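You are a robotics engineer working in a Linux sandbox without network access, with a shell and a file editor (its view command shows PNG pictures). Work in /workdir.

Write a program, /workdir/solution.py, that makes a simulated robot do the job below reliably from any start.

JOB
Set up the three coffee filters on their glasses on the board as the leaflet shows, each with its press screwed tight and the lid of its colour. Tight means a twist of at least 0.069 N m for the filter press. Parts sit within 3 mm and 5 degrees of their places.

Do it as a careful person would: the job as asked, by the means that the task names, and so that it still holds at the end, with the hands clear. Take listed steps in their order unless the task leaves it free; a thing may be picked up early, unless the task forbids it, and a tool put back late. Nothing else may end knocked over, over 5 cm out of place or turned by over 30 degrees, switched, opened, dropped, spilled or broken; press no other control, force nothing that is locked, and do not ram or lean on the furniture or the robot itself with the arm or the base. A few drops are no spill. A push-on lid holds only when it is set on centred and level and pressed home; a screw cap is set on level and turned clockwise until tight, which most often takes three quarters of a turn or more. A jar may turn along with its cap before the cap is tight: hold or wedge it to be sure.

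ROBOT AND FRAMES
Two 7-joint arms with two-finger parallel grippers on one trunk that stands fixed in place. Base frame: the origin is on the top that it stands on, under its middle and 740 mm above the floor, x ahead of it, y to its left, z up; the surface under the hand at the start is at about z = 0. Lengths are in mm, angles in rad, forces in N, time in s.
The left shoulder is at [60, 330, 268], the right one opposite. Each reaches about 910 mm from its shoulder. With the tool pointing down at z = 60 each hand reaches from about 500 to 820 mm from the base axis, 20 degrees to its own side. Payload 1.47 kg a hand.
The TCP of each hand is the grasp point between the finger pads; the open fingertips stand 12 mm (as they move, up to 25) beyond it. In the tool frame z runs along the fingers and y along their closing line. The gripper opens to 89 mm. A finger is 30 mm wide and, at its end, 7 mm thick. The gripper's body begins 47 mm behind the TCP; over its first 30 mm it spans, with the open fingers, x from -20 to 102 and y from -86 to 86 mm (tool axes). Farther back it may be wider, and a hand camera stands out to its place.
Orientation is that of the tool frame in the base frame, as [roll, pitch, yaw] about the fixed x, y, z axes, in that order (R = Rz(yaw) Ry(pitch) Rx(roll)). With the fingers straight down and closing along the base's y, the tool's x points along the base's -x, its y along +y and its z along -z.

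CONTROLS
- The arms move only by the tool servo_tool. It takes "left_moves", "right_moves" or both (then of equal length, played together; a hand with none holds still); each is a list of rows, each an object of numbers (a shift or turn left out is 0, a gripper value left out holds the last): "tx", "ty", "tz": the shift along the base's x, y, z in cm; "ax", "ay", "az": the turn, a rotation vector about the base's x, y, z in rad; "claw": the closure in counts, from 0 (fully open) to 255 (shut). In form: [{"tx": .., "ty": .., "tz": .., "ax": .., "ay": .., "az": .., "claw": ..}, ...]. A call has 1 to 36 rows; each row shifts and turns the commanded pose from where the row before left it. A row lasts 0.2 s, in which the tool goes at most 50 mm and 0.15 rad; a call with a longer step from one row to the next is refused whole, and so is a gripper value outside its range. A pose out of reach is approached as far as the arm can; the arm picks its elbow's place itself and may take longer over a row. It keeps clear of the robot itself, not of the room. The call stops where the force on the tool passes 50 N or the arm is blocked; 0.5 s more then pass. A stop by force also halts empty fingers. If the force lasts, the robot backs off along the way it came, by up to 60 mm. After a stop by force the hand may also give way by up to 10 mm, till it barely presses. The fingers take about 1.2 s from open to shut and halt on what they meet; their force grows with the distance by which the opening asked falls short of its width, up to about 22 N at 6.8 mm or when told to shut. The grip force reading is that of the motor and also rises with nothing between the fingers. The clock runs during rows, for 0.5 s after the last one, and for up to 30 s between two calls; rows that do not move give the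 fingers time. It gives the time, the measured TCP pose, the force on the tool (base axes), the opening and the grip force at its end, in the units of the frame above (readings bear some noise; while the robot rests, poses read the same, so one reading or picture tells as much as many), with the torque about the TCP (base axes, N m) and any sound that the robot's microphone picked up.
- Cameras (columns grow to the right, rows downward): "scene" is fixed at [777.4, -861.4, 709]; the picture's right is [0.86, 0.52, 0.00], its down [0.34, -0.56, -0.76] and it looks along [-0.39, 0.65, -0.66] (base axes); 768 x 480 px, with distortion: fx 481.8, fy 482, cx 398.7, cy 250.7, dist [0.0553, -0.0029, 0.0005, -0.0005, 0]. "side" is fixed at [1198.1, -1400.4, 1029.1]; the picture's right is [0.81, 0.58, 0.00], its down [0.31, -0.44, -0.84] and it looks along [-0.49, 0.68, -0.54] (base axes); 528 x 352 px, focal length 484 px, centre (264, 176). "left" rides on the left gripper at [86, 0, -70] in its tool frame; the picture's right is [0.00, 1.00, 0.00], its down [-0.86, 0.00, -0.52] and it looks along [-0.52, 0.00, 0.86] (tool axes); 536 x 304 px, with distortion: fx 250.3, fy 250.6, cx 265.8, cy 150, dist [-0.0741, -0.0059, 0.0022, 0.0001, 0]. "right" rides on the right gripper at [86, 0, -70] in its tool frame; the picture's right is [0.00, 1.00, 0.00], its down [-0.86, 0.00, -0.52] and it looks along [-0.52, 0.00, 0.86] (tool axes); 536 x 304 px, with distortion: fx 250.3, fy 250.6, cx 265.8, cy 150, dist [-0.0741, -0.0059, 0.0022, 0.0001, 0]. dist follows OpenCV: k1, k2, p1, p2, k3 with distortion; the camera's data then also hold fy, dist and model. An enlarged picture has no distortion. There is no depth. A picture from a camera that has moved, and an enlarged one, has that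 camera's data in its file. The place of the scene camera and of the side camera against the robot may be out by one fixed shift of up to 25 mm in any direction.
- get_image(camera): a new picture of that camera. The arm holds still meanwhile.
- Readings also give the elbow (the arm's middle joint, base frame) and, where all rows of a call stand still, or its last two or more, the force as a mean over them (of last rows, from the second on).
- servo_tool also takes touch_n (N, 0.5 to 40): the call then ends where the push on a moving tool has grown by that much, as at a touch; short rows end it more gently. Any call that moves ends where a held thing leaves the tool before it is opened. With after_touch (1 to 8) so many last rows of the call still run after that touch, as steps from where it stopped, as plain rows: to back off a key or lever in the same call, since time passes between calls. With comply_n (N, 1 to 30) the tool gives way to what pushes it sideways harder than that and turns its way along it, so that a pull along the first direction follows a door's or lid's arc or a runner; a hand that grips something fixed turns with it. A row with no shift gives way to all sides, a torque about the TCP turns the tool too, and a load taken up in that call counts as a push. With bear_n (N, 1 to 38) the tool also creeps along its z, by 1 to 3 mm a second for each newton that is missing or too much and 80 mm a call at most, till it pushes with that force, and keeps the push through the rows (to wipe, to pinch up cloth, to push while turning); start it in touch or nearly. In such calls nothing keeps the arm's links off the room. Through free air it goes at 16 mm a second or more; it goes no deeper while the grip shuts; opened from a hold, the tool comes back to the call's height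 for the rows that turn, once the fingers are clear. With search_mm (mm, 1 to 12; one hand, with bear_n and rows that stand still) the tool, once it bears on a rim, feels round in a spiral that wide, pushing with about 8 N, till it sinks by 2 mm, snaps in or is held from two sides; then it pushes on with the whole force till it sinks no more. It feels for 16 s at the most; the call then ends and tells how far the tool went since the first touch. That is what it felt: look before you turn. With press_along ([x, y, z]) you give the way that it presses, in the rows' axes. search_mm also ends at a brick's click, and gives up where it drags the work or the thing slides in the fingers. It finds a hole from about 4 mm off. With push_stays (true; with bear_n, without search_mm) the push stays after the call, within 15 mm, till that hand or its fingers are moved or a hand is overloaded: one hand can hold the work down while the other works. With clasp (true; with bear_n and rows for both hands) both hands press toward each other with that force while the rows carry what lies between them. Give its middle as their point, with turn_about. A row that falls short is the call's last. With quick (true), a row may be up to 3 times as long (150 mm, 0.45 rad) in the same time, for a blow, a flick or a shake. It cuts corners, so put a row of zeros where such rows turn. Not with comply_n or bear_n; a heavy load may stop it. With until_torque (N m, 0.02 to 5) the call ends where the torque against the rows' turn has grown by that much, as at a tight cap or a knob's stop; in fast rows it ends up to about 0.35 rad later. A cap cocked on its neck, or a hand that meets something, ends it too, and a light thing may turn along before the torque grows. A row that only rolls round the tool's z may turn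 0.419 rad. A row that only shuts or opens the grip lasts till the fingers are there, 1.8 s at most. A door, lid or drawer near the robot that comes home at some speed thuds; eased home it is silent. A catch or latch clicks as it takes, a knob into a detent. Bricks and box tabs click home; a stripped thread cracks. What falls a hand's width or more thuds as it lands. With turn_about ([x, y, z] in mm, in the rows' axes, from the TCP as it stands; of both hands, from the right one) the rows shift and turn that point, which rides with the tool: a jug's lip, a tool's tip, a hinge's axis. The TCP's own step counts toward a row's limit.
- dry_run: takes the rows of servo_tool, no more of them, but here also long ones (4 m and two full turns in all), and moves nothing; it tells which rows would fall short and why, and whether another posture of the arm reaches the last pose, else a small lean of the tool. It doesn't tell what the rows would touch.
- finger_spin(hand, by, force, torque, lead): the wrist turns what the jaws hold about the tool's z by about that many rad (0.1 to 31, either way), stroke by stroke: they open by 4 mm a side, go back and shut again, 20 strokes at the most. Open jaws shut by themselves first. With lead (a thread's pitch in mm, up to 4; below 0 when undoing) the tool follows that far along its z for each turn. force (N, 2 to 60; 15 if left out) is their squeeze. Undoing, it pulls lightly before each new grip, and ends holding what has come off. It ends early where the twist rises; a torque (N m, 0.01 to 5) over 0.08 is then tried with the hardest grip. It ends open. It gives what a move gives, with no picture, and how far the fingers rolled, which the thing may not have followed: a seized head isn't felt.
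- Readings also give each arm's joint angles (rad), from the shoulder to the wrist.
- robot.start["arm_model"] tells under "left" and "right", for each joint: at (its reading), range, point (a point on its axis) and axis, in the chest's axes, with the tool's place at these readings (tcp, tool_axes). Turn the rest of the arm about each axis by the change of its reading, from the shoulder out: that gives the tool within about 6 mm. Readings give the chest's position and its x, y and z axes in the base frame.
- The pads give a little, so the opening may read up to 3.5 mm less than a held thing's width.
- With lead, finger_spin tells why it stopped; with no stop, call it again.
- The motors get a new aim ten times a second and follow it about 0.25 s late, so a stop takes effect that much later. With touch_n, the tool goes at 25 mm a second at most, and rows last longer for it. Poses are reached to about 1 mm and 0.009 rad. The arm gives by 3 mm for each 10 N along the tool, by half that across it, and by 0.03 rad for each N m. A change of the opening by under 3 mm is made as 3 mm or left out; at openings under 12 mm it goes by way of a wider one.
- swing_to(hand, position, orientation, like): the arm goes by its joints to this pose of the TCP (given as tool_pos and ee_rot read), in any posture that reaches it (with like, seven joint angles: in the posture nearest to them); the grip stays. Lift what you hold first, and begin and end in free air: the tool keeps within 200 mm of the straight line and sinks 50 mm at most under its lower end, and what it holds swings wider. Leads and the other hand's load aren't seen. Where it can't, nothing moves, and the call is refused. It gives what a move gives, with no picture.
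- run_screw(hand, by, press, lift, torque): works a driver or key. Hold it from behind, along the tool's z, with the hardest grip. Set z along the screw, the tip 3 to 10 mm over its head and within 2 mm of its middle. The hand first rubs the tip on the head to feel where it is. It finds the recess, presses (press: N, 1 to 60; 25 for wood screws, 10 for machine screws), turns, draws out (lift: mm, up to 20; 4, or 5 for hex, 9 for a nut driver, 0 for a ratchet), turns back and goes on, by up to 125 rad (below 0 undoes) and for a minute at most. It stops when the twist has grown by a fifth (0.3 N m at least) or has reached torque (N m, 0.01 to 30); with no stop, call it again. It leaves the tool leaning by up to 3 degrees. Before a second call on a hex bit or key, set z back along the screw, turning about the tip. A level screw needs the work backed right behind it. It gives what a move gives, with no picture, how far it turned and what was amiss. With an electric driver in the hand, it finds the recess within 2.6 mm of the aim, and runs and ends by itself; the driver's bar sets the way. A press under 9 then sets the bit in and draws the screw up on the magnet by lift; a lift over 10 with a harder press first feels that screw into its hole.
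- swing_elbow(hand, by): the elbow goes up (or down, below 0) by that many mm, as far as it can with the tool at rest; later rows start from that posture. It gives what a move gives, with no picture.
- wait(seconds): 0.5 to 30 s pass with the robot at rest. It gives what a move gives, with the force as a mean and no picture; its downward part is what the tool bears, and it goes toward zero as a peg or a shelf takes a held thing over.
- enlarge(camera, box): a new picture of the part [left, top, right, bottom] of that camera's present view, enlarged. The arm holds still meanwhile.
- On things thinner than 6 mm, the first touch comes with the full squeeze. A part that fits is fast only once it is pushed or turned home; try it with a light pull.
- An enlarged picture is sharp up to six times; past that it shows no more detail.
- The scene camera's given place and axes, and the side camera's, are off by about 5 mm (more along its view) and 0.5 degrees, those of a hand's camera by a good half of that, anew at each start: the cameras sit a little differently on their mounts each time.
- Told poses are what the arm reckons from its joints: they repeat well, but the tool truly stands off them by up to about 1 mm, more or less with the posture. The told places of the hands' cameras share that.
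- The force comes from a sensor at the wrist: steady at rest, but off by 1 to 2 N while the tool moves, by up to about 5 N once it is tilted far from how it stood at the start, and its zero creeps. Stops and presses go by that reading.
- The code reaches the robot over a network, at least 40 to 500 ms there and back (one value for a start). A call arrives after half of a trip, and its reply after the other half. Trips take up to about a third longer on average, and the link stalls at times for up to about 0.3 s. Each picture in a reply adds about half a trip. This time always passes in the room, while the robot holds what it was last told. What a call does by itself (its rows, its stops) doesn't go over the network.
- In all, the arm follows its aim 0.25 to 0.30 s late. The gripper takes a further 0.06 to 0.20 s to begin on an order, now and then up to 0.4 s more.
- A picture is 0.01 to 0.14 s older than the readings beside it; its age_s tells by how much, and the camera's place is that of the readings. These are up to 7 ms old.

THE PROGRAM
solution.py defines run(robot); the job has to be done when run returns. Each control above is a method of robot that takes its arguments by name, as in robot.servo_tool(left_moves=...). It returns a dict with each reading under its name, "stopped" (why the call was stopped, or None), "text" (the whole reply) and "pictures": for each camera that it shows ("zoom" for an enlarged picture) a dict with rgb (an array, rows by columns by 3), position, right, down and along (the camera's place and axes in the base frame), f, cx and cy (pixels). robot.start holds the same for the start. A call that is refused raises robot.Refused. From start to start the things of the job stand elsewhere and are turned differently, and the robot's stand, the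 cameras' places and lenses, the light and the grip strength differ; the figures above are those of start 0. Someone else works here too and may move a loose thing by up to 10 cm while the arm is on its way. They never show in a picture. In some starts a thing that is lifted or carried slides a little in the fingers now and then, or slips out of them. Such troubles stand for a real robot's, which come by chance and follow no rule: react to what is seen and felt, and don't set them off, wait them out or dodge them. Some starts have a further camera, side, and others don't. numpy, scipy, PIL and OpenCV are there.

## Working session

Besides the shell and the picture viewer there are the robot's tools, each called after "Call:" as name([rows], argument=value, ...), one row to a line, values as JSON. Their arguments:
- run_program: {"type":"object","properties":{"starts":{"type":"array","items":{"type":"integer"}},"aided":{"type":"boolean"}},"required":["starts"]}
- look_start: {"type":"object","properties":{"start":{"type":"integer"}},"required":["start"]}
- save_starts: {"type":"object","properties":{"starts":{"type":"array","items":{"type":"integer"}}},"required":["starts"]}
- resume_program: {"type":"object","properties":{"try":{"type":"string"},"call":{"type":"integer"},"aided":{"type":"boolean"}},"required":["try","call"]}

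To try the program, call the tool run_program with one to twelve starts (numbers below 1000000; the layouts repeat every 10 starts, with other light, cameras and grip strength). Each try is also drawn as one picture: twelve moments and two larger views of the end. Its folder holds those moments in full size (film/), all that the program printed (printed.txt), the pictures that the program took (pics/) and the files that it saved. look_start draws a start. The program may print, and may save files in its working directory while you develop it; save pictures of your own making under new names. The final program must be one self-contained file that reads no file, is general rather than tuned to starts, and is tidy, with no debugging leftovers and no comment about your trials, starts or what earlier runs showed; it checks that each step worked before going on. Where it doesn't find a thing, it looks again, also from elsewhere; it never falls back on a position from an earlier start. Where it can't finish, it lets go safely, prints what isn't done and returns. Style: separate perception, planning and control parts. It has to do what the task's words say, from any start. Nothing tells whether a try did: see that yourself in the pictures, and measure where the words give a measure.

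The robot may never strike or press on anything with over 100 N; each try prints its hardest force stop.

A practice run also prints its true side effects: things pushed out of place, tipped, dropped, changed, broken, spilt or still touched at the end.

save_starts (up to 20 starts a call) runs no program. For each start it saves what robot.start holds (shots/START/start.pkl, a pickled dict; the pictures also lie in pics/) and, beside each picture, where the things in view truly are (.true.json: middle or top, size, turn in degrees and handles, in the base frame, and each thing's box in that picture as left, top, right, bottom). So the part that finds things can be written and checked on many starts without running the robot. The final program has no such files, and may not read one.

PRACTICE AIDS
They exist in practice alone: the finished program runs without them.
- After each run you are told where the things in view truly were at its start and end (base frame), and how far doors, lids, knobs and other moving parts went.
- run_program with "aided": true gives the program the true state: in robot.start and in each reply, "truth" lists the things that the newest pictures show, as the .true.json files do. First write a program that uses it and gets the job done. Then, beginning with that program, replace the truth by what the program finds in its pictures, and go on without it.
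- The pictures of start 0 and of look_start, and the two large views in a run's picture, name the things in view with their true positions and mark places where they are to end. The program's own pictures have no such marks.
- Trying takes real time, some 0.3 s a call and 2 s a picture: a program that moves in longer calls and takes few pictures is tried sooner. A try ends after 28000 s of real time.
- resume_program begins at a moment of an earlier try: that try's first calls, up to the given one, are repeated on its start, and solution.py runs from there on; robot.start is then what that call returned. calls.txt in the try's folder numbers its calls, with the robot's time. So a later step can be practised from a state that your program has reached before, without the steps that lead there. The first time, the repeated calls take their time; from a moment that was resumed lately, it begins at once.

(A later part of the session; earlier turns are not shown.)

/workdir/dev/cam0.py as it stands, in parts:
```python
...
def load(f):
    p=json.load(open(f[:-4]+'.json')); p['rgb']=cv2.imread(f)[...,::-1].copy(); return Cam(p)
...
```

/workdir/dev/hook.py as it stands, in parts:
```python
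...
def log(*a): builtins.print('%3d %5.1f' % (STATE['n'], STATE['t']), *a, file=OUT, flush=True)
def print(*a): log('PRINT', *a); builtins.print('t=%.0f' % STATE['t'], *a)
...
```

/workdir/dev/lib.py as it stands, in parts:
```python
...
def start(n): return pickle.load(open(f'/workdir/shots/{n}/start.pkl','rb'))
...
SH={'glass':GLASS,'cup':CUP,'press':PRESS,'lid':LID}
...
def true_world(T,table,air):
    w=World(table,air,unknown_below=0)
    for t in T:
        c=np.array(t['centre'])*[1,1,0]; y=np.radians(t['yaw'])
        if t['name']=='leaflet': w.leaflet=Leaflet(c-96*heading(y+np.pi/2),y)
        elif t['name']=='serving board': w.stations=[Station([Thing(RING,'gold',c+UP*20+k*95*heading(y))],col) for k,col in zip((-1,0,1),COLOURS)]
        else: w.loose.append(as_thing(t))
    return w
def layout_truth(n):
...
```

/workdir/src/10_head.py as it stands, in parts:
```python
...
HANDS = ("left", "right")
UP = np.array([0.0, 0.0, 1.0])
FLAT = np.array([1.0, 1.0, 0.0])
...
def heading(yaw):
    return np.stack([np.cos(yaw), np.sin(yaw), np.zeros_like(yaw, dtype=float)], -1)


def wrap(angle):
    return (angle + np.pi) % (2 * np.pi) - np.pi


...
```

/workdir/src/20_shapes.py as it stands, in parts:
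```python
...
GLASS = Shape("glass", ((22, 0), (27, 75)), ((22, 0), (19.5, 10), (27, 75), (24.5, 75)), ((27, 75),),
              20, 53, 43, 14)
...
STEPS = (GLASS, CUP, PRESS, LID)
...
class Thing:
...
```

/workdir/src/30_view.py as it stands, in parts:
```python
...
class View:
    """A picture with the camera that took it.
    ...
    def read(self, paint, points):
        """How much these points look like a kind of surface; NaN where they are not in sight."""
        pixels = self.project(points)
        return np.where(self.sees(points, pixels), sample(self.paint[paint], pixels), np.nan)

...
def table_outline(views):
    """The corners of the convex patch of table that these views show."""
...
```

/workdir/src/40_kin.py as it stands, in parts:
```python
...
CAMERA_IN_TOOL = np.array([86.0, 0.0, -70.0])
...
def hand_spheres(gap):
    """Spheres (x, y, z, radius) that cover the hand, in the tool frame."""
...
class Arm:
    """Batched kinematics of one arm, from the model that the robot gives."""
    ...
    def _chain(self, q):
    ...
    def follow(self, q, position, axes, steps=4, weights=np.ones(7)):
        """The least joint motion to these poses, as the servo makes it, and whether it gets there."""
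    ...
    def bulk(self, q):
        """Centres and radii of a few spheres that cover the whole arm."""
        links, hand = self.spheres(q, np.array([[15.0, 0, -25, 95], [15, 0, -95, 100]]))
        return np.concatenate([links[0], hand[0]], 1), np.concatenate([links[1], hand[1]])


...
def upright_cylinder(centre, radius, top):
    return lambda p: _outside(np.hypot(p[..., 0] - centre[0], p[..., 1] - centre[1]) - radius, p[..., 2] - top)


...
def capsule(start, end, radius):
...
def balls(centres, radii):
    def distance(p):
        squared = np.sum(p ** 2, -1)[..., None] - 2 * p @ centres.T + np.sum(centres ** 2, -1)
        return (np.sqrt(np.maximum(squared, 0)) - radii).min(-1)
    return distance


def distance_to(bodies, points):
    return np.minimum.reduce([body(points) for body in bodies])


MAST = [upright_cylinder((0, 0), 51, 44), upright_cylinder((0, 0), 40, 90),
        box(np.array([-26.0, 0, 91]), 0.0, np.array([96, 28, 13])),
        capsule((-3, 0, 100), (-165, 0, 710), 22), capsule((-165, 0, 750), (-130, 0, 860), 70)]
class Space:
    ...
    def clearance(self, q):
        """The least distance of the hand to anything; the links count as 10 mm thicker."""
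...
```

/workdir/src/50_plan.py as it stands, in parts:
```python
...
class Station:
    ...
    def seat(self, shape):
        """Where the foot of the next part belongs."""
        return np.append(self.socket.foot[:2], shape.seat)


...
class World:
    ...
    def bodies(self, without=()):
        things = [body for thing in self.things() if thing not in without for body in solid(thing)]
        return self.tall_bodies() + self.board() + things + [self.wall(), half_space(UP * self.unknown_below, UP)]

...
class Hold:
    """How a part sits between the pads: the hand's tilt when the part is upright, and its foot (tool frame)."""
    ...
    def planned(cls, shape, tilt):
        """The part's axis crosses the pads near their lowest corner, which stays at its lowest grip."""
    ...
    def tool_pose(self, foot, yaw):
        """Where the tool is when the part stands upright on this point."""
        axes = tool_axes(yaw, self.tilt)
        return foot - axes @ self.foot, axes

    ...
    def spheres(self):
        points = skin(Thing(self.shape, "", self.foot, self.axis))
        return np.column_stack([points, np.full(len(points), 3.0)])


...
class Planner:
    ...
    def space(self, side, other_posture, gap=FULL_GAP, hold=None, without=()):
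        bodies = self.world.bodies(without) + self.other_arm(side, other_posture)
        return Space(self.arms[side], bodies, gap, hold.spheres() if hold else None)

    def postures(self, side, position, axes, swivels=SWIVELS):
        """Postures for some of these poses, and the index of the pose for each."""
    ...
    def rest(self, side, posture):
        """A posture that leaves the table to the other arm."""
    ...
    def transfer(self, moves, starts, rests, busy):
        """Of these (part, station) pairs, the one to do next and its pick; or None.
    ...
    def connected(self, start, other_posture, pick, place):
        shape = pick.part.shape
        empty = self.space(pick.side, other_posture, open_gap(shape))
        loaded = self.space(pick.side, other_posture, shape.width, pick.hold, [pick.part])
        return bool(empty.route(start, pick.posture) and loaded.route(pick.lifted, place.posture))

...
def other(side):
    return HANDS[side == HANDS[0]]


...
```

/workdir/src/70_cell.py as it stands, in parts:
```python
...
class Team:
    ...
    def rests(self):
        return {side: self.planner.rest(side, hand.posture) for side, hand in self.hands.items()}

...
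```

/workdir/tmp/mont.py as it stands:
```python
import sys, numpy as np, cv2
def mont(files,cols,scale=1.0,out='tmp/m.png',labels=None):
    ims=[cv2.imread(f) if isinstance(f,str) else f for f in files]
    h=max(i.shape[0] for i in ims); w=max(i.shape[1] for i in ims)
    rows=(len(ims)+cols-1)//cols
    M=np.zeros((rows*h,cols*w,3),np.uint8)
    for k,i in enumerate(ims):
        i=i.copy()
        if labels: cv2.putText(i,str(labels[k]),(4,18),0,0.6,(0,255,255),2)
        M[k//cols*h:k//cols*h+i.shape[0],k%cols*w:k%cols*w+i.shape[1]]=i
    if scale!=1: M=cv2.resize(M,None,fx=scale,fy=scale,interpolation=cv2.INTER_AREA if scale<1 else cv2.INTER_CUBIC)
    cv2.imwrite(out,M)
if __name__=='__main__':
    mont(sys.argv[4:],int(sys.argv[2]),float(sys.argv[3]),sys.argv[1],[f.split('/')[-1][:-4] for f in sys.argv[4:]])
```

```bash
cd /workdir && cat > tmp/a.py <<'E'
exec(open('dev/lib.py').read())
import re
st=start(2); arms={h:Arm(st['arm_model'][h],np.array([0,0,268.])) for h in HANDS}
O=pickle.load(open('runs/024_start2/probe.pkl','rb')); B=[]
for o in O:
    m=re.search(r'\(row (\d+): ([^;]*); short by ([\d.]+) mm',o['text'])
    if not m: continue
    row=int(m[1])
    if row<=4: 
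        print('early',o['side'],o['name'],row,m[2],o['p'].round(),'yaw %.0f tilt %.1f'%(np.degrees(o['yaw']),o['tilt']),o['q']) if row==4 else 0
        continue
    p=o['p']-o['d']*(7*(row-4)-float(m[3])); arm=arms[o['side']]; q=o['q'][None]
    for s in np.linspace(0,1,12): q,ok=arm.follow(q,o['p']+s*(p-o['p']),o['ax'],3)
    oa=arms[other(o['side'])]; c,r=oa.bulk(o['oq'][None]); 
    (lk,lr),(hd,hr)=arm.spheres(q,hand_spheres(o['gap']))
    def cl(b): return (distance_to(b,hd[0])-hr).min(),(distance_to(b,lk[0,1:])-lr[1:]).min()
    B.append(dict(o,p=p,qq=q[0],why=m[2]))
    cen={'other':oa.shoulder,'own':arm.shoulder,'mast':np.zeros(3)}[o['name']]; rel=(cen-p)*FLAT
    print(o['side'][0],o['name'],m[2][15:],'z %d'%p[2],'tilt %.1f'%o['tilt'],'dist %.0f bearing %.0f'%(np.linalg.norm(rel),np.degrees(wrap(np.arctan2(rel[1],rel[0])-o['yaw']))),'| otherbase %.0f %.0f'%cl([upright_cylinder(oa.shoulder,64,335)]),'otherarm %.0f %.0f'%cl([balls(c[0],r)]),'mast %.0f %.0f'%cl(MAST),'own %.0f'%cl([upright_cylinder(arm.shoulder,64,335)])[0])
pickle.dump(B,open('tmp/bound.pkl','wb'))
E
python3 tmp/a.py > tmp/o.txt; grep -c . tmp/o.txt; grep -v early tmp/o.txt | grep "^l" | sort -k2,2 -s | cut -c1-150 | awk 'NR%2==0' | head -80; grep early tmp/o.txt | cut -c1-150 | head -12
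```

```text
224
l mast eet the robot's body z 200 tilt 0.3 dist 51 bearing -77 | otherbase 177 235 otherarm 162 221 mast 1 76 own 209
l mast eet the robot's body z 200 tilt 0.0 dist 37 bearing -65 | otherbase 172 203 otherarm 174 184 mast 0 36 own 218
l mast eet the robot's body z 50 tilt 0.0 dist 100 bearing -18 | otherbase 218 230 otherarm 253 226 mast -7 62 own 168
l mast eet the robot's body z 50 tilt 0.0 dist 79 bearing -151 | otherbase 140 170 otherarm 194 164 mast -2 28 own 243
l mast eet the robot's body z 260 tilt -0.4 dist 47 bearing -72 | otherbase 197 212 otherarm 193 159 mast 4 84 own 185
l mast eet the robot's body z 60 tilt 0.0 dist 65 bearing -177 | otherbase 221 240 otherarm 255 230 mast -8 28 own 158
l mast eet the robot's body z 60 tilt 0.0 dist 106 bearing -116 | otherbase 93 141 otherarm 166 137 mast 5 35 own 268
l mast eet the robot's body z 110 tilt 0.0 dist 37 bearing 138 | otherbase 212 214 otherarm 216 198 mast -10 16 own 174
l mast eet the robot's body z 60 tilt 0.0 dist 67 bearing -161 | otherbase 219 245 otherarm 260 235 mast -15 29 own 146
l mast eet the robot's body z 110 tilt 0.0 dist 48 bearing -158 | otherbase 170 191 otherarm 193 175 mast -5 26 own 220
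l mast eet the robot's body z 60 tilt 0.0 dist 65 bearing 178 | otherbase 159 181 otherarm 200 172 mast -8 26 own 212
l mast eet the robot's body z 260 tilt 0.0 dist 36 bearing 31 | otherbase 196 249 otherarm 180 203 mast -11 53 own 170
l mast eet the robot's body z 260 tilt 0.0 dist 64 bearing 0 | otherbase 228 302 otherarm 208 254 mast -3 23 own 159
l mast eet the robot's body z 50 tilt 0.0 dist 77 bearing 23 | otherbase 199 227 otherarm 248 221 mast -11 39 own 163
l mast eet the robot's body z 260 tilt 0.0 dist 61 bearing -32 | otherbase 145 206 otherarm 133 156 mast -3 62 own 215
l other eet the other arm z 260 tilt 0.5 dist 163 bearing -162 | otherbase -6 37 otherarm 3 -33 mast 238 78 own 440
l other eet the other arm z 260 tilt 0.0 dist 183 bearing -83 | otherbase 33 112 otherarm 43 43 mast 182 134 own 379
l other eet the other arm z 110 tilt 0.0 dist 135 bearing 57 | otherbase 5 14 otherarm 48 24 mast 148 105 own 417
l other eet the other arm z 60 tilt 0.0 dist 160 bearing -158 | otherbase 32 38 otherarm 85 48 mast 90 87 own 384
l other eet the other arm z 200 tilt 0.3 dist 154 bearing -133 | otherbase 13 26 otherarm 30 27 mast 222 111 own 443
l other eet the other arm z 200 tilt 0.3 dist 185 bearing 155 | otherbase 37 41 otherarm 44 37 mast 149 114 own 347
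l other eet the other arm z 260 tilt 0.0 dist 178 bearing 156 | otherbase 56 108 otherarm 48 42 mast 85 87 own 315
l other eet the other arm z 260 tilt -0.4 dist 226 bearing -80 | otherbase 73 137 otherarm 69 92 mast 83 133 own 289
l other eet the other arm z 110 tilt -0.4 dist 232 bearing -21 | otherbase 52 28 otherarm 74 32 mast 65 93 own 345
l other eet the other arm z 200 tilt 0.0 dist 206 bearing -120 | otherbase 69 100 otherarm 75 81 mast 46 53 own 317
l other eet the other arm z 200 tilt 0.5 dist 135 bearing -29 | otherbase 16 108 otherarm 39 112 mast 190 115 own 380
l other eet the other arm z 200 tilt 0.0 dist 217 bearing -64 | otherbase 77 111 otherarm 88 101 mast 106 92 own 321
l other eet the robot's body z 60 tilt 0.3 dist 157 bearing -100 | otherbase 5 37 otherarm 90 53 mast 153 102 own 432
l other eet the other arm z 260 tilt 0.3 dist 153 bearing -17 | otherbase 10 120 otherarm 21 71 mast 184 140 own 396
l other eet the other arm z 200 tilt 0.0 dist 209 bearing -57 | otherbase 75 103 otherarm 82 93 mast 108 92 own 335
l other eet the other arm z 110 tilt -0.4 dist 136 bearing 170 | otherbase 48 93 otherarm 93 100 mast 70 52 own 344
l other eet the robot's body z 50 tilt 0.0 dist 139 bearing -64 | otherbase 1 17 otherarm 84 43 mast 178 97 own 453
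l other eet the other arm z 260 tilt 0.5 dist 248 bearing 173 | otherbase 71 76 otherarm 50 18 mast 53 82 own 294
l other eet the other arm z 60 tilt 0.3 dist 124 bearing 51 | otherbase 11 44 otherarm 86 61 mast 97 80 own 391
l other eet the other arm z 60 tilt 0.5 dist 110 bearing -41 | otherbase -2 75 otherarm 110 96 mast 95 -0 own 367
l other eet the robot's body z 110 tilt 0.0 dist 298 bearing -9 | otherbase 127 176 otherarm 170 158 mast -12 8 own 238
l other eet the other arm z 260 tilt 0.5 dist 209 bearing -114 | otherbase 55 103 otherarm 56 65 mast 108 39 own 314
l other eet the robot's body z 50 tilt -0.4 dist 124 bearing 131 | otherbase 13 66 otherarm 114 92 mast 110 55 own 389
l other eet the other arm z 200 tilt 0.3 dist 180 bearing 51 | otherbase 62 105 otherarm 69 88 mast 152 155 own 370
l other eet the other arm z 260 tilt 0.0 dist 235 bearing 7 | otherbase 64 153 otherarm 56 96 mast 73 94 own 300
l other eet the other arm z 260 tilt 0.5 dist 132 bearing 46 | otherbase 23 116 otherarm 25 40 mast 207 162 own 406
l other eet the other arm z 60 tilt 0.0 dist 125 bearing -163 | otherbase -4 3 otherarm 66 27 mast 153 92 own 441
l other eet the robot's body z 60 tilt 0.5 dist 115 bearing -40 | otherbase 2 80 otherarm 119 105 mast 117 82 own 380
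l own ts end (1 is at the shoulder) z 60 tilt 0.0 dist 162 bearing 150 | otherbase 463 487 otherarm 499 480 mast 201 252 own 37
l own eet the robot's body z 60 tilt 0.5 dist 132 bearing 75 | otherbase 377 341 otherarm 383 335 mast 105 92 own 1
l own eet the robot's body z 200 tilt 0.3 dist 154 bearing -91 | otherbase 425 495 otherarm 419 478 mast 205 282 own 4
l own eet the robot's body z 200 tilt -0.4 dist 164 bearing -79 | otherbase 488 473 otherarm 488 453 mast 249 251 own 11
l own end (1 is at the shoulder) z 60 tilt -0.4 dist 230 bearing -44 | otherbase 376 384 otherarm 408 380 mast 129 158 own 77
l own eet the robot's body z 200 tilt -0.4 dist 153 bearing 61 | otherbase 519 541 otherarm 520 515 mast 250 229 own 4
l own eet the robot's body z 200 tilt -0.4 dist 173 bearing 31 | otherbase 534 491 otherarm 535 465 mast 285 181 own 13
l own eet the robot's body z 200 tilt -0.4 dist 156 bearing -47 | otherbase 504 487 otherarm 505 472 mast 248 240 own 7
l own eet the robot's body z 200 tilt 0.0 dist 135 bearing -52 | otherbase 484 512 otherarm 479 487 mast 240 268 own 11
l own eet the robot's body z 260 tilt 0.5 dist 132 bearing 94 | otherbase 382 408 otherarm 373 373 mast 141 116 own -17
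l own end (1 is at the shoulder) z 50 tilt 0.3 dist 201 bearing 123 | otherbase 350 371 otherarm 391 365 mast 89 139 own 58
l own eet the robot's body z 50 tilt 0.5 dist 150 bearing -84 | otherbase 462 523 otherarm 487 504 mast 184 250 own 8
l own eet the robot's body z 200 tilt 0.0 dist 153 bearing 72 | otherbase 578 507 otherarm 557 480 mast 319 191 own 9
l own eet the robot's body z 260 tilt 0.5 dist 142 bearing 124 | otherbase 448 434 otherarm 436 400 mast 222 191 own -7
l own eet the robot's body z 110 tilt 0.0 dist 146 bearing -111 | otherbase 420 470 otherarm 439 463 mast 160 247 own 4
l own end (1 is at the shoulder) z 110 tilt 0.0 dist 135 bearing -119 | otherbase 401 451 otherarm 420 442 mast 136 236 own 1
l own eet the robot's body z 60 tilt -0.4 dist 118 bearing -133 | otherbase 383 362 otherarm 403 358 mast 98 147 own 9
l own ts end (1 is at the shoulder) z 110 tilt 0.3 dist 204 bearing 161 | otherbase 354 396 otherarm 376 385 mast 77 164 own 52
l own eet the robot's body z 200 tilt 0.5 dist 131 bearing 69 | otherbase 516 476 otherarm 490 445 mast 290 246 own 8
l own eet the robot's body z 200 tilt 0.0 dist 153 bearing 100 | otherbase 516 521 otherarm 511 494 mast 302 256 own 5
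l own ts end (1 is at the shoulder) z 60 tilt 0.0 dist 165 bearing 58 | otherbase 384 388 otherarm 403 381 mast 106 161 own 32
l own eet the robot's body z 50 tilt -0.4 dist 271 bearing 17 | otherbase 534 477 otherarm 533 471 mast 286 251 own 86
l own ts end (1 is at the shoulder) z 50 tilt 0.0 dist 167 bearing -135 | otherbase 354 404 otherarm 400 399 mast 75 171 own 46
early left other 4 the arm would meet the robot's body [ 26. -32.  60.] yaw -28 tilt 0.0 [ 1.66 -0.02 -0.    2.63  0.    0.53  1.18]
early left other 4 the arm would meet the robot's body [ 71. -30.  60.] yaw 18 tilt 0.0 [ 1.54 -0.03 -0.    2.64  0.    0.53  1.85]
early left other 4 the arm would meet the robot's body [ 22. -32.  50.] yaw 15 tilt 0.5 [ 1.9   0.2  -0.    2.38 -0.54  0.94  2.56]
early left other 4 the arm would meet the other arm [ 315. -172.  110.] yaw 151 tilt 0.5 [ 1.    0.85  0.    1.12  0.23  1.63 -2.69]
early left other 4 the arm would meet the robot's body [ 69. -30.  60.] yaw 117 tilt 0.0 [ 1.54 -0.03 -0.    2.64  0.    0.53 -2.69]
early left other 4 the arm would meet the robot's body [ 56. -30.  60.] yaw 112 tilt 0.3 [ 1.54  0.11  0.    2.41  0.11  0.86 -2.88]
early left other 4 the arm would meet the robot's body [  9. -34.  50.] yaw -88 tilt 0.0 [ 1.71  0.02 -0.    2.62  0.    0.5   0.18]
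early left other 4 the arm would meet the robot's body [ 66. -30. 110.] yaw 171 tilt 0.0 [ 1.55 -0.17 -0.    2.6   0.    0.71 -1.75]
early left other 4 the arm would meet the robot's body [ 42. -31.  60.] yaw -71 tilt 0.0 [ 1.62 -0.03 -0.    2.64  0.    0.53  0.38]
early left other 4 the arm would meet the robot's body [  8. -34.  60.] yaw 126 tilt 0.0 [ 1.71 -0.01 -0.    2.61  0.    0.54 -2.38]
early left other 4 the arm would meet the robot's body [ 58. -30.  50.] yaw 37 tilt 0.5 [ 1.76  0.25 -0.    2.3  -0.4   1.03  2.69]
early left mast 4 the arm would meet the robot's body [107. 226. 260.] yaw -132 tilt 0.0 [ 1.15 -1.43 -0.    2.79  0.    1.77 -1.15]
```

```bash
cd /workdir && cat > tmp/b.py <<'E'
exec(open('dev/lib.py').read())
st=start(2); arms={h:Arm(st['arm_model'][h],np.array([0,0,268.])) for h in HANDS}
B=[b for b in pickle.load(open('tmp/bound.pkl','rb')) if 'other arm' in b['why']]
def pts(arm,q):
    P,_,t,A=arm._chain(q[None]); P,t,A=P[0],t[0],A[0]
    return dict(sh=P[1],up=P[2],el=P[3],wr=P[5],fl=P[6],tcp=t,A=A)
print({k:v for k,v in pts(arms['right'],B[0]['oq']).items() if k!='A'})
for b in B:
    m=pts(arms[b['side']],b['qq']); o=pts(arms[other(b['side'])],b['oq'])
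    mine={'hand':np.linspace(m['tcp']-10*m['A'][:,2],m['tcp']-150*m['A'][:,2],12),'wrist':np.linspace(m['tcp']-150*m['A'][:,2],m['fl'],8),'cam':(m['tcp']+m['A']@CAMERA_IN_TOOL)[None],'fore':np.linspace(m['wr'],m['el'],12)}
    th={'l1':capsule(o['sh']-60*UP,o['sh'],0),'upper':capsule(o['sh'],o['el'],0),'fore':capsule(o['el'],o['wr'],0),'hand':capsule(o['fl'],o['tcp'],0)}
    D=sorted((f(p).min(),a+'-'+c) for a,p in mine.items() for c,f in th.items())
    b['s']='%s %s tilt %.1f '%(b['side'][0],b['p'].round(),b['tilt'])+' '.join('%s %.0f'%(n,d) for d,n in D[:1]+[x for x in D if x[1].endswith('-hand')][:1]); b['d']=D[0][0]
for b in sorted(B,key=lambda b:b['d']): print(b['s'])
E
python3 tmp/b.py
```

```text
{'sh': array([  60., -330.,  268.]), 'up': array([ -64.3 , -331.14,  533.39]), 'el': array([ -16.75, -331.14,  555.6 ]), 'wr': array([ 333.79, -330.91,  576.84]), 'fl': array([ 409.84, -330.53,  479.87]), 'tcp': array([ 409.92, -330.02,  330.07])}
r [180. 248. 110.] tilt 0.3 cam-l1 86 hand-hand 247
r [159. 230. 200.] tilt 0.3 cam-upper 89 hand-hand 273
l [ 131. -182.  110.] tilt 0.0 cam-l1 90 hand-hand 323
l [ 106. -230.   60.] tilt 0.5 cam-l1 95 cam-hand 343
r [188. 209. 110.] tilt 0.0 cam-l1 96 hand-hand 262
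r [150. 224. 110.] tilt 0.0 cam-l1 100 hand-hand 289
l [ 134. -232.  110.] tilt 0.5 cam-l1 106 cam-hand 294
l [ 152. -231.  200.] tilt 0.5 cam-upper 107 cam-hand 276
l [ 150. -206.  260.] tilt 0.3 cam-upper 107 cam-hand 288
r [164. 228. 110.] tilt 0.0 cam-l1 109 hand-hand 275
r [127. 181. 200.] tilt 0.3 cam-upper 109 cam-hand 299
l [  85. -209.   60.] tilt 0.3 cam-l1 113 hand-hand 346
l [ 147. -227.  110.] tilt 0.0 cam-l1 117 hand-hand 291
l [ 198. -244.  260.] tilt 0.5 hand-upper 117 cam-hand 198
l [ 173. -224.  260.] tilt 0.0 cam-upper 118 cam-hand 248
l [ 135. -221.  260.] tilt 0.5 cam-upper 118 hand-hand 235
r [ 73. 199.  60.] tilt 0.3 cam-l1 123 hand-hand 361
l [ 202. -209.  110.] tilt 0.5 hand-l1 124 hand-hand 260
l [ 157. -251.   60.] tilt 0.0 hand-l1 125 cam-hand 287
r [162. 243. 110.] tilt 0.5 cam-l1 129 cam-hand 264
l [ 154. -238.  110.] tilt 0.0 wrist-l1 132 hand-hand 280
l [ 176. -262.  200.] tilt 0.0 hand-l1 135 cam-hand 171
l [ 149. -227.  260.] tilt 0.0 hand-l1 136 cam-hand 270
r [194. 246. 260.] tilt 0.5 wrist-upper 136 cam-hand 192
r [197. 242. 200.] tilt 0.3 wrist-upper 140 cam-hand 187
l [ 189. -247.  200.] tilt 0.3 hand-l1 141 cam-hand 176
l [ 177. -248.  260.] tilt 0.0 hand-l1 143 hand-hand 247
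r [130. 119. 260.] tilt 0.0 cam-upper 143 hand-hand 350
r [188. 160. 110.] tilt 0.5 hand-l1 144 hand-hand 281
l [ 145. -150.  110.] tilt -0.4 cam-l1 149 hand-hand 292
l [ 159. -180.  200.] tilt 0.3 cam-upper 149 hand-hand 263
l [ 144. -207.   60.] tilt 0.0 hand-l1 149 cam-hand 294
l [ 172. -199.  200.] tilt 0.0 cam-l1 149 hand-hand 272
r [195. 173. 200.] tilt 0.0 cam-l1 150 hand-hand 266
r [131. 197. 260.] tilt 0.0 hand-l1 151 cam-hand 277
l [ 91. -97. 260.] tilt 0.0 cam-upper 152 cam-hand 372
l [  99. -101.  110.] tilt -0.4 cam-l1 153 hand-hand 355
l [164. -97. 200.] tilt -0.4 cam-l1 154 hand-hand 338
r [ 80.  94. 260.] tilt 0.0 cam-upper 155 cam-hand 389
l [ 135. -192.  110.] tilt 0.0 hand-l1 157 cam-hand 272
l [ 157. -206.  200.] tilt 0.0 hand-l1 158 cam-hand 249
r [164. 209. 260.] tilt 0.0 hand-l1 160 cam-hand 200
l [ 125. -184.   60.] tilt 0.0 hand-l1 160 hand-hand 342
l [ 136. -161.  200.] tilt 0.3 hand-upper 161 hand-hand 302
r [ 51. 135. 200.] tilt 0.0 cam-l1 162 cam-hand 328
l [ 104. -201.  110.] tilt -0.4 hand-l1 163 hand-hand 360
r [ 83. 195. 110.] tilt -0.4 hand-l1 164 wrist-hand 378
l [  83. -112.  200.] tilt 0.3 cam-upper 166 hand-hand 392
l [  77. -153.   60.] tilt 0.3 hand-l1 166 hand-hand 361
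l [  87. -160.  110.] tilt 0.3 cam-l1 167 cam-hand 327
r [128. 176.  60.] tilt 0.0 wrist-l1 168 cam-hand 312
l [  65. -186.  110.] tilt -0.4 hand-l1 169 hand-hand 377
l [ 187. -133.  200.] tilt 0.5 hand-upper 172 cam-hand 294
l [ 25. -84. 260.] tilt 0.5 hand-upper 175 fore-hand 402
l [ 100. -125.  200.] tilt 0.0 cam-l1 177 cam-hand 294
l [  75. -153.  260.] tilt 0.0 hand-l1 178 hand-hand 379
r [ 66. 150.  60.] tilt 0.0 wrist-l1 180 cam-hand 363
l [ 147. -169.  260.] tilt 0.0 hand-l1 183 cam-hand 223
l [ 156. -166.  110.] tilt 0.3 hand-l1 184 cam-hand 273
l [ 166. -178.  260.] tilt 0.3 hand-l1 185 cam-hand 224
l [ 118. -129.  260.] tilt 0.5 hand-upper 192 cam-hand 326
r [139. 154. 200.] tilt -0.4 hand-l1 195 hand-hand 348
l [ 104. -117.  200.] tilt 0.0 cam-l1 196 cam-hand 293
r [ 59. 130. 260.] tilt -0.4 hand-upper 201 cam-hand 332
l [ 124. -139.  260.] tilt 0.0 hand-l1 201 hand-hand 344
l [  50. -124.  200.] tilt 0.0 hand-upper 206 cam-hand 386
l [145. -60.  60.] tilt 0.5 hand-l1 219 hand-hand 407
l [  87. -104.  200.] tilt 0.3 hand-upper 221 hand-hand 356
l [  59. -104.  260.] tilt -0.4 hand-upper 224 cam-hand 324
l [  30. -104.  260.] tilt 0.0 hand-upper 226 cam-hand 365
r [ 30. 102. 260.] tilt 0.0 hand-upper 228 cam-hand 378
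```

```bash
cd /workdir && grep -E "parts \[|leaflet|Leaflet" runs/022_start1/out.txt | cut -c1-330 | tail -3; cat > tmp/a.py <<'E'
exec(open('dev/lib.py').read())
n=1; st=start(n); arms={h:Arm(st['arm_model'][h],np.array([0,0,268.])) for h in HANDS}
table=table_outline([View(p) for p in st['pictures'].values()]); print(table[:,:2].tolist())
w=true_world(layout_truth(n),table,np.zeros((1,3))); P=Planner(w,arms)
q={h:np.array(st[h+'_joint angles']) for h in HANDS}; rests={h:P.rest(h,q[h]) for h in HANDS}
g=max([p for p in w.loose if p.shape is GLASS],key=lambda p:p.foot[0]); g.foot=np.array([790,-263,0.])
for side in HANDS:
  for tilt in P.TILTS:
    pick=P.pick(side,rests[side],rests[other(side)],g,tilt)
    s=w.stations[2]
    place=pick and P.place(side,pick.lifted,rests[other(side)],pick.hold,s.seat(GLASS),s.stack,[g])
    hold=Hold.planned(GLASS,tilt); pos,ax=hold.tool_pose(g.foot,np.radians(np.arange(0,360,12))); qq,_=P.postures(side,pos,ax)
    sp=P.space(side,rests[other(side)],70,without=[g])
    print(side,round(np.degrees(tilt)),len(qq),len(qq) and sp.clearance(qq).max().round(),pick and pick.merit,place and place.merit, place and P.connected(rests[side],rests[other(side)],pick,place))
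E
python3 tmp/a.py
```

```text
 36  65.3 parts [('blue cup', [264.0, -132.0]), ('press', [176.0, 76.0]), ('red cup', [96.0, -88.0]), ('press', [92.0, 68.0]), ('glass', [816.0, -172.0]), ('blue lid', [768.0, 28.0]), ('gold cup', [-20.0, -124.0]), ('press', [112.0, 0.0]), ('red lid', [624.0, -60.0]), ('glass', [556.0, -152.0]), ('gold lid', [648.0, 68.0]), ('gl
 51  92.2 parts [('blue cup', [264.0, -132.0]), ('blue lid', [768.0, 24.0]), ('press', [176.0, 72.0]), ('press', [92.0, 68.0]), ('glass', [792.0, -264.0]), ('red cup', [96.0, -88.0]), ('press', [116.0, 0.0]), ('red lid', [628.0, -60.0]), ('gold cup', [-24.0, -124.0]), ('glass', [556.0, -152.0]), ('glass', [684.0, -164.0]), ('gol
109 177.0 parts [('blue cup', [264.0, -132.0]), ('blue lid', [768.0, 28.0]), ('press', [176.0, 72.0]), ('red cup', [96.0, -84.0]), ('gold cup', [-20.0, -124.0]), ('glass', [792.0, -264.0]), ('press', [88.0, 68.0]), ('red lid', [628.0, -60.0]), ('press', [116.0, 0.0]), ('gold lid', [648.0, 68.0])]
[[1070.0, -110.0], [1040.0, 390.0], [330.0, 390.0], [100.0, 380.0], [-270.0, 240.0], [-280.0, 230.0], [-280.0, -40.0], [-270.0, -450.0], [-20.0, -500.0], [410.0, -500.0], [1030.0, -490.0], [1040.0, -480.0], [1050.0, -450.0], [1060.0, -320.0], [1070.0, -170.0]]
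left 0 0 0 None None None
left 15 0 0 None None None
left 30 0 0 None None None
left -15 0 0 None None None
left 42 0 0 None None None
left 52 0 0 None None None
left -30 0 0 None None None
left 62 0 0 None None None
right 0 0 0 None None None
right 15 60 -5.0 None None None
right 30 65 -5.0 None None None
right -15 51 -5.0 None None None
right 42 65 -6.0 None None None
right 52 63 -5.0 None None None
right -30 61 -5.0 None None None
right 62 54 -10.0 None None None
```

```bash
cd /workdir && cat >> tmp/a.py <<'E'
side='right'
for tilt in P.TILTS[1:]:
    hold=Hold.planned(GLASS,tilt); yaws=np.radians(np.arange(0,360,12)); pos,ax=hold.tool_pose(g.foot,yaws); qq,wh=P.postures(side,pos,ax)
    sp=P.space(side,rests[other(side)],70,without=[g]); c=sp.clearance(qq)
    for i in np.argsort(-c)[:2]:
        (lk,lr),(hd,hr)=arms[side].spheres(qq[i][None],sp.tool); C=np.vstack([lk[0],hd[0]]); R=np.concatenate([lr+10,hr])
        D=np.array([b(C)-R for b in sp.bodies]); D[:,0]=99
        o=np.dstack(np.unravel_index(np.argsort(D.ravel())[:3],D.shape))[0]
        print(round(np.degrees(tilt)),'yaw',round(np.degrees(yaws[wh[i]])),qq[i],[(int(b),len(sp.bodies),int(s),C[s].round().tolist(),round(D[b,s])) for b,s in o])
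E
python3 tmp/a.py | tail -14 | cut -c1-260
```

```text
15 yaw 324 [ 0.14  0.98 -0.    1.09 -0.23  0.9   0.89] [(5, 34, 42, [752.0, -268.0, 165.0], -5), (5, 34, 39, [744.0, -305.0, 108.0], -4), (5, 34, 40, [746.0, -291.0, 133.0], -2)]
15 yaw 324 [ 0.47  1.07 -0.59  1.08  0.4   0.93  0.61] [(5, 34, 42, [752.0, -268.0, 165.0], -5), (5, 34, 39, [744.0, -305.0, 108.0], -4), (5, 34, 40, [746.0, -291.0, 133.0], -2)]
30 yaw 288 [ 0.6   1.43 -1.19  0.7   0.68  1.28  1.32] [(5, 34, 38, [740.0, -262.0, 90.0], -5), (5, 34, 39, [724.0, -258.0, 106.0], 1), (5, 34, 31, [745.0, -259.0, 72.0], 8)]
30 yaw 288 [ 0.47  1.25 -0.6   0.73  0.05  1.19  1.5 ] [(5, 34, 38, [740.0, -262.0, 90.0], -5), (5, 34, 39, [724.0, -258.0, 106.0], 1), (5, 34, 31, [745.0, -259.0, 72.0], 8)]
-15 yaw 144 [ 0.14  0.98 -0.    1.09 -0.23  0.9  -2.25] [(5, 34, 27, [752.0, -268.0, 165.0], -5), (5, 34, 24, [744.0, -305.0, 108.0], -4), (5, 34, 25, [746.0, -291.0, 133.0], -2)]
-15 yaw 144 [ 0.68  1.32 -1.18  1.03  1.05  1.14 -2.75] [(5, 34, 27, [752.0, -268.0, 165.0], -5), (5, 34, 24, [744.0, -305.0, 108.0], -4), (5, 34, 25, [746.0, -291.0, 133.0], -2)]
42 yaw 288 [ 0.67  1.47 -1.19  0.73  0.48  1.23  1.44] [(5, 34, 38, [739.0, -257.0, 87.0], -6), (5, 34, 39, [722.0, -250.0, 100.0], 6), (5, 34, 31, [745.0, -257.0, 68.0], 8)]
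42 yaw 288 [ 0.12  1.3   0.59  0.67 -1.31  1.47  1.89] [(5, 34, 38, [739.0, -257.0, 87.0], -6), (5, 34, 39, [722.0, -250.0, 100.0], 6), (5, 34, 31, [745.0, -257.0, 68.0], 8)]
52 yaw 288 [ 0.55  1.35 -0.61  0.69 -0.34  1.24  1.76] [(5, 34, 38, [738.0, -254.0, 83.0], -5), (5, 34, 31, [745.0, -257.0, 65.0], 7), (5, 34, 39, [720.0, -245.0, 94.0], 8)]
52 yaw 288 [ 0.36  1.3  -0.01  0.65 -0.92  1.37  1.89] [(5, 34, 38, [738.0, -254.0, 83.0], -5), (5, 34, 31, [745.0, -257.0, 65.0], 7), (5, 34, 39, [720.0, -245.0, 94.0], 8)]
-30 yaw 108 [ 0.25  1.2  -0.01  0.71 -0.55  1.25 -1.46] [(5, 34, 23, [740.0, -262.0, 90.0], -5), (5, 34, 24, [724.0, -258.0, 106.0], 1), (5, 34, 22, [745.0, -259.0, 72.0], 8)]
-30 yaw 108 [ 0.06  1.26  0.59  0.66 -1.11  1.41 -1.35] [(5, 34, 23, [740.0, -262.0, 90.0], -5), (5, 34, 24, [724.0, -258.0, 106.0], 1), (5, 34, 1, [241.0, -319.0, 326.0], 5)]
62 yaw 300 [ 0.69  1.19 -0.62  1.14 -0.67  0.91  1.93] [(5, 34, 38, [735.0, -262.0, 78.0], -10), (12, 34, 13, [731.0, -160.0, 78.0], -6), (5, 34, 39, [715.0, -256.0, 86.0], -6)]
62 yaw 300 [ 0.07  1.18  0.57  1.09 -1.71  1.44  2.11] [(5, 34, 38, [735.0, -262.0, 78.0], -10), (12, 34, 13, [731.0, -160.0, 78.0], -6), (5, 34, 39, [715.0, -256.0, 86.0], -6)]
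```

```bash
cd /workdir && grep -E "parts \[" runs/022_start2/out.txt | cut -c1-400; grep -E "parts \[" runs/022_start0/out.txt | head -2| cut -c1-400; cat > dev/moved.py <<'E'
exec(open('dev/lib.py').read())
shape=SH[sys.argv[1]]; N=int(sys.argv[2]); Planner.LEAST=float(sys.argv[3]) if len(sys.argv)>3 else Planner.LEAST
rng=np.random.default_rng(0); res=[]
for n in range(10):
    st=start(n); arms={h:Arm(st['arm_model'][h],np.array([0,0,268.])) for h in HANDS}
    table=table_outline([View(p) for p in st['pictures'].values()])
    for it in range(N):
        w=true_world(layout_truth(n),table,np.zeros((1,3))); P=Planner(w,arms)
        for sh in STEPS[:STEPS.index(shape)]:
            w.loose=[p for p in w.loose if p.shape is not sh]
            for s in w.stations: s.stack.append(Thing(sh,'',s.seat(sh)))
        q={h:np.array(st[h+'_joint angles']) for h in HANDS}; rests={h:P.rest(h,q[h]) for h in HANDS}
        c=[p for p in w.loose if p.shape is shape]; g=c[it%len(c)]; f0=g.foot.copy()
        while True:
            g.foot=f0+rng.uniform(35,100)*heading(rng.uniform(0,7))
            if distance_to(w.bodies([g])[:-1]+[upright_cylinder(a.shoulder,64,335) for a in arms.values()],g.foot+10*UP)>shape.radius+15: break
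        w.loose=[p for p in w.loose if p.shape is not shape or p is g]
        t=time.time(); r=P.transfer([(g,s) for s in w.stations if g.colour in('pale',s.colour)][:1],rests,rests,'right')
        res.append(r[0].merit if r else -99)
        if not r or r[0].merit<5: print(n,g,f0[:2],'->',g.foot[:2].round(),r and (r[0].side,round(np.degrees(r[0].hold.tilt)),round(r[0].merit)),'reach %.0f'%min(np.linalg.norm((g.foot-a.shoulder)[:2]) for a in arms.values()),'t %.1f'%(time.time()-t),flush=True)
res=np.array(res); print(shape.name,'fail %.3f'%(res==-99).mean(),'tight %.3f'%(res<5).mean(),len(res))
E
(timeout 550 python3 dev/moved.py glass 24 -12 > tmp/m1.txt &  timeout 550 python3 dev/moved.py cup 12 -12 > tmp/m2.txt; wait); cat tmp/m1.txt tmp/m2.txt
```

```text
 36  68.9 parts [('red cup', [140.0, -190.0]), ('press', [180.0, 2.0]), ('press', [16.0, 118.0]), ('blue cup', [132.0, -82.0]), ('red lid', [660.0, 106.0]), ('blue lid', [812.0, 66.0]), ('gold cup', [8.0, -154.0]), ('press', [144.0, 122.0]), ('glass', [800.0, -122.0]), ('gold lid', [668.0, -2.0]), ('glass', [604.0, -126.0]), ('glass', [708.0, -106.0])]
 93 156.4 parts [('press', [176.0, 2.0]), ('press', [144.0, 122.0]), ('glass', [620.0, -42.0]), ('press', [16.0, 118.0]), ('gold cup', [8.0, -154.0]), ('blue cup', [128.0, -82.0]), ('blue lid', [812.0, 66.0]), ('red lid', [660.0, 106.0]), ('red cup', [136.0, -190.0]), ('gold lid', [664.0, -2.0])]
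 36  63.9 parts [('red cup', [614.0, -368.0]), ('blue cup', [550.0, -268.0]), ('glass', [190.0, 44.0]), ('press', [438.0, -436.0]), ('press', [546.0, -508.0]), ('glass', [270.0, 108.0]), ('glass', [334.0, -60.0]), ('red lid', [102.0, -124.0]), ('press', [630.0, -528.0]), ('blue lid', [86.0, 112.0]), ('gold cup', [726.0, -396.0]), ('gold lid', [194.0, -80.0])]
 97 157.5 parts [('press', [442.0, -436.0]), ('press', [546.0, -512.0]), ('press', [630.0, -528.0]), ('gold cup', [722.0, -392.0]), ('glass', [194.0, 92.0]), ('red cup', [618.0, -368.0]), ('red lid', [98.0, -120.0]), ('blue cup', [550.0, -268.0]), ('blue lid', [86.0, 116.0]), ('gold lid', [194.0, -80.0])]
1 glass [ 809. -166.] -> [ 781. -250.] ('right', -30, 0) reach 725 t 2.1
3 glass [857. -19.] -> [926.  29.] None reach 917 t 0.2
3 glass [857. -19.] -> [898. -18.] None reach 894 t 0.2
3 glass [857. -19.] -> [942. -24.] None reach 934 t 0.2
glass fail 0.013 tight 0.017 240
1 gold cup [ -24. -125.] -> [ -91. -114.] None reach 263 t 16.2
cup fail 0.008 tight 0.008 120
```

```bash
cd /workdir && python3 - <<'E'
exec(open('dev/lib.py').read())
X=[]
for n in range(20):
    st=start(n)
    for side in HANDS:
        p=st['pictures'][side]; A=Rotation.from_euler('xyz',st[side+'_ee_rot']).as_matrix()
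        X.append([*((np.array(p['position'])-st[side+'_tool_pos'])@A),*(1000*np.array(p['along'])@A)])
print(np.mean(X,0),np.std(X,0))
import glob
for d in glob.glob('runs/022_*'):
    L,F=pickle.load(open(d+'/log.pkl','rb'))
    X=[]
    for x in F:
        n=x['n']; side=L[n-1][0]; j=max(i for i in range(n) if side+'_tool_pos' in L[i][3]); r=L[j][3]
        if L[j][1]=='servo_tool' and x['view']['lens'][0]==0:
            A=Rotation.from_euler('xyz',r[side+'_ee_rot']).as_matrix(); v=x['view']; X.append([*((v['told_position']-r[side+'_tool_pos'])@A),*(1000*v['told_axes'][2]@A)])
    print(np.mean(X,0),np.std(X,0))
E
python3 - <<'E'
def edit(p,*pairs):
    s=open(p).read()
    for a,b in pairs:
        assert s.count(a)==1,(p,a,s.count(a))
        s=s.replace(a,b)
    open(p,'w').write(s)
open('/workdir/dev/ed.py','w').write('''def edit(p,*pairs):
    p='/workdir/src/'+p; s=open(p).read()
    for a,b in pairs:
        assert s.count(a)==1,(p,a,s.count(a))
        s=s.replace(a,b)
    open(p,'w').write(s)
def between(p,a,b,new):
    p='/workdir/src/'+p; s=open(p).read(); assert s.count(a)==1,(p,a,s.count(a)); i=s.index(a); j=s.index(b,i) if b else len(s)
    open(p,'w').write(s[:i]+new+s[j:])
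''')
E
```

```text
[  86.28    0.1   -69.38 -516.72    0.27  856.16] [0.71 0.6  0.26 0.9  1.2  0.54]
[  86.49    0.1   -69.24 -517.55   -1.11  855.65] [0.38 0.46 0.28 0.89 0.99 0.54]
[  85.5    -0.03  -69.71 -518.26    0.08  855.22] [0.15 0.58 0.35 0.53 0.6  0.32]
[  86.48    0.84  -69.38 -516.73   -0.45  856.15] [0.79 0.49 0.33 0.81 0.83 0.49]
[  86.01    0.03  -69.54 -517.28    0.18  855.82] [0.56 0.64 0.25 0.59 0.84 0.36]
```

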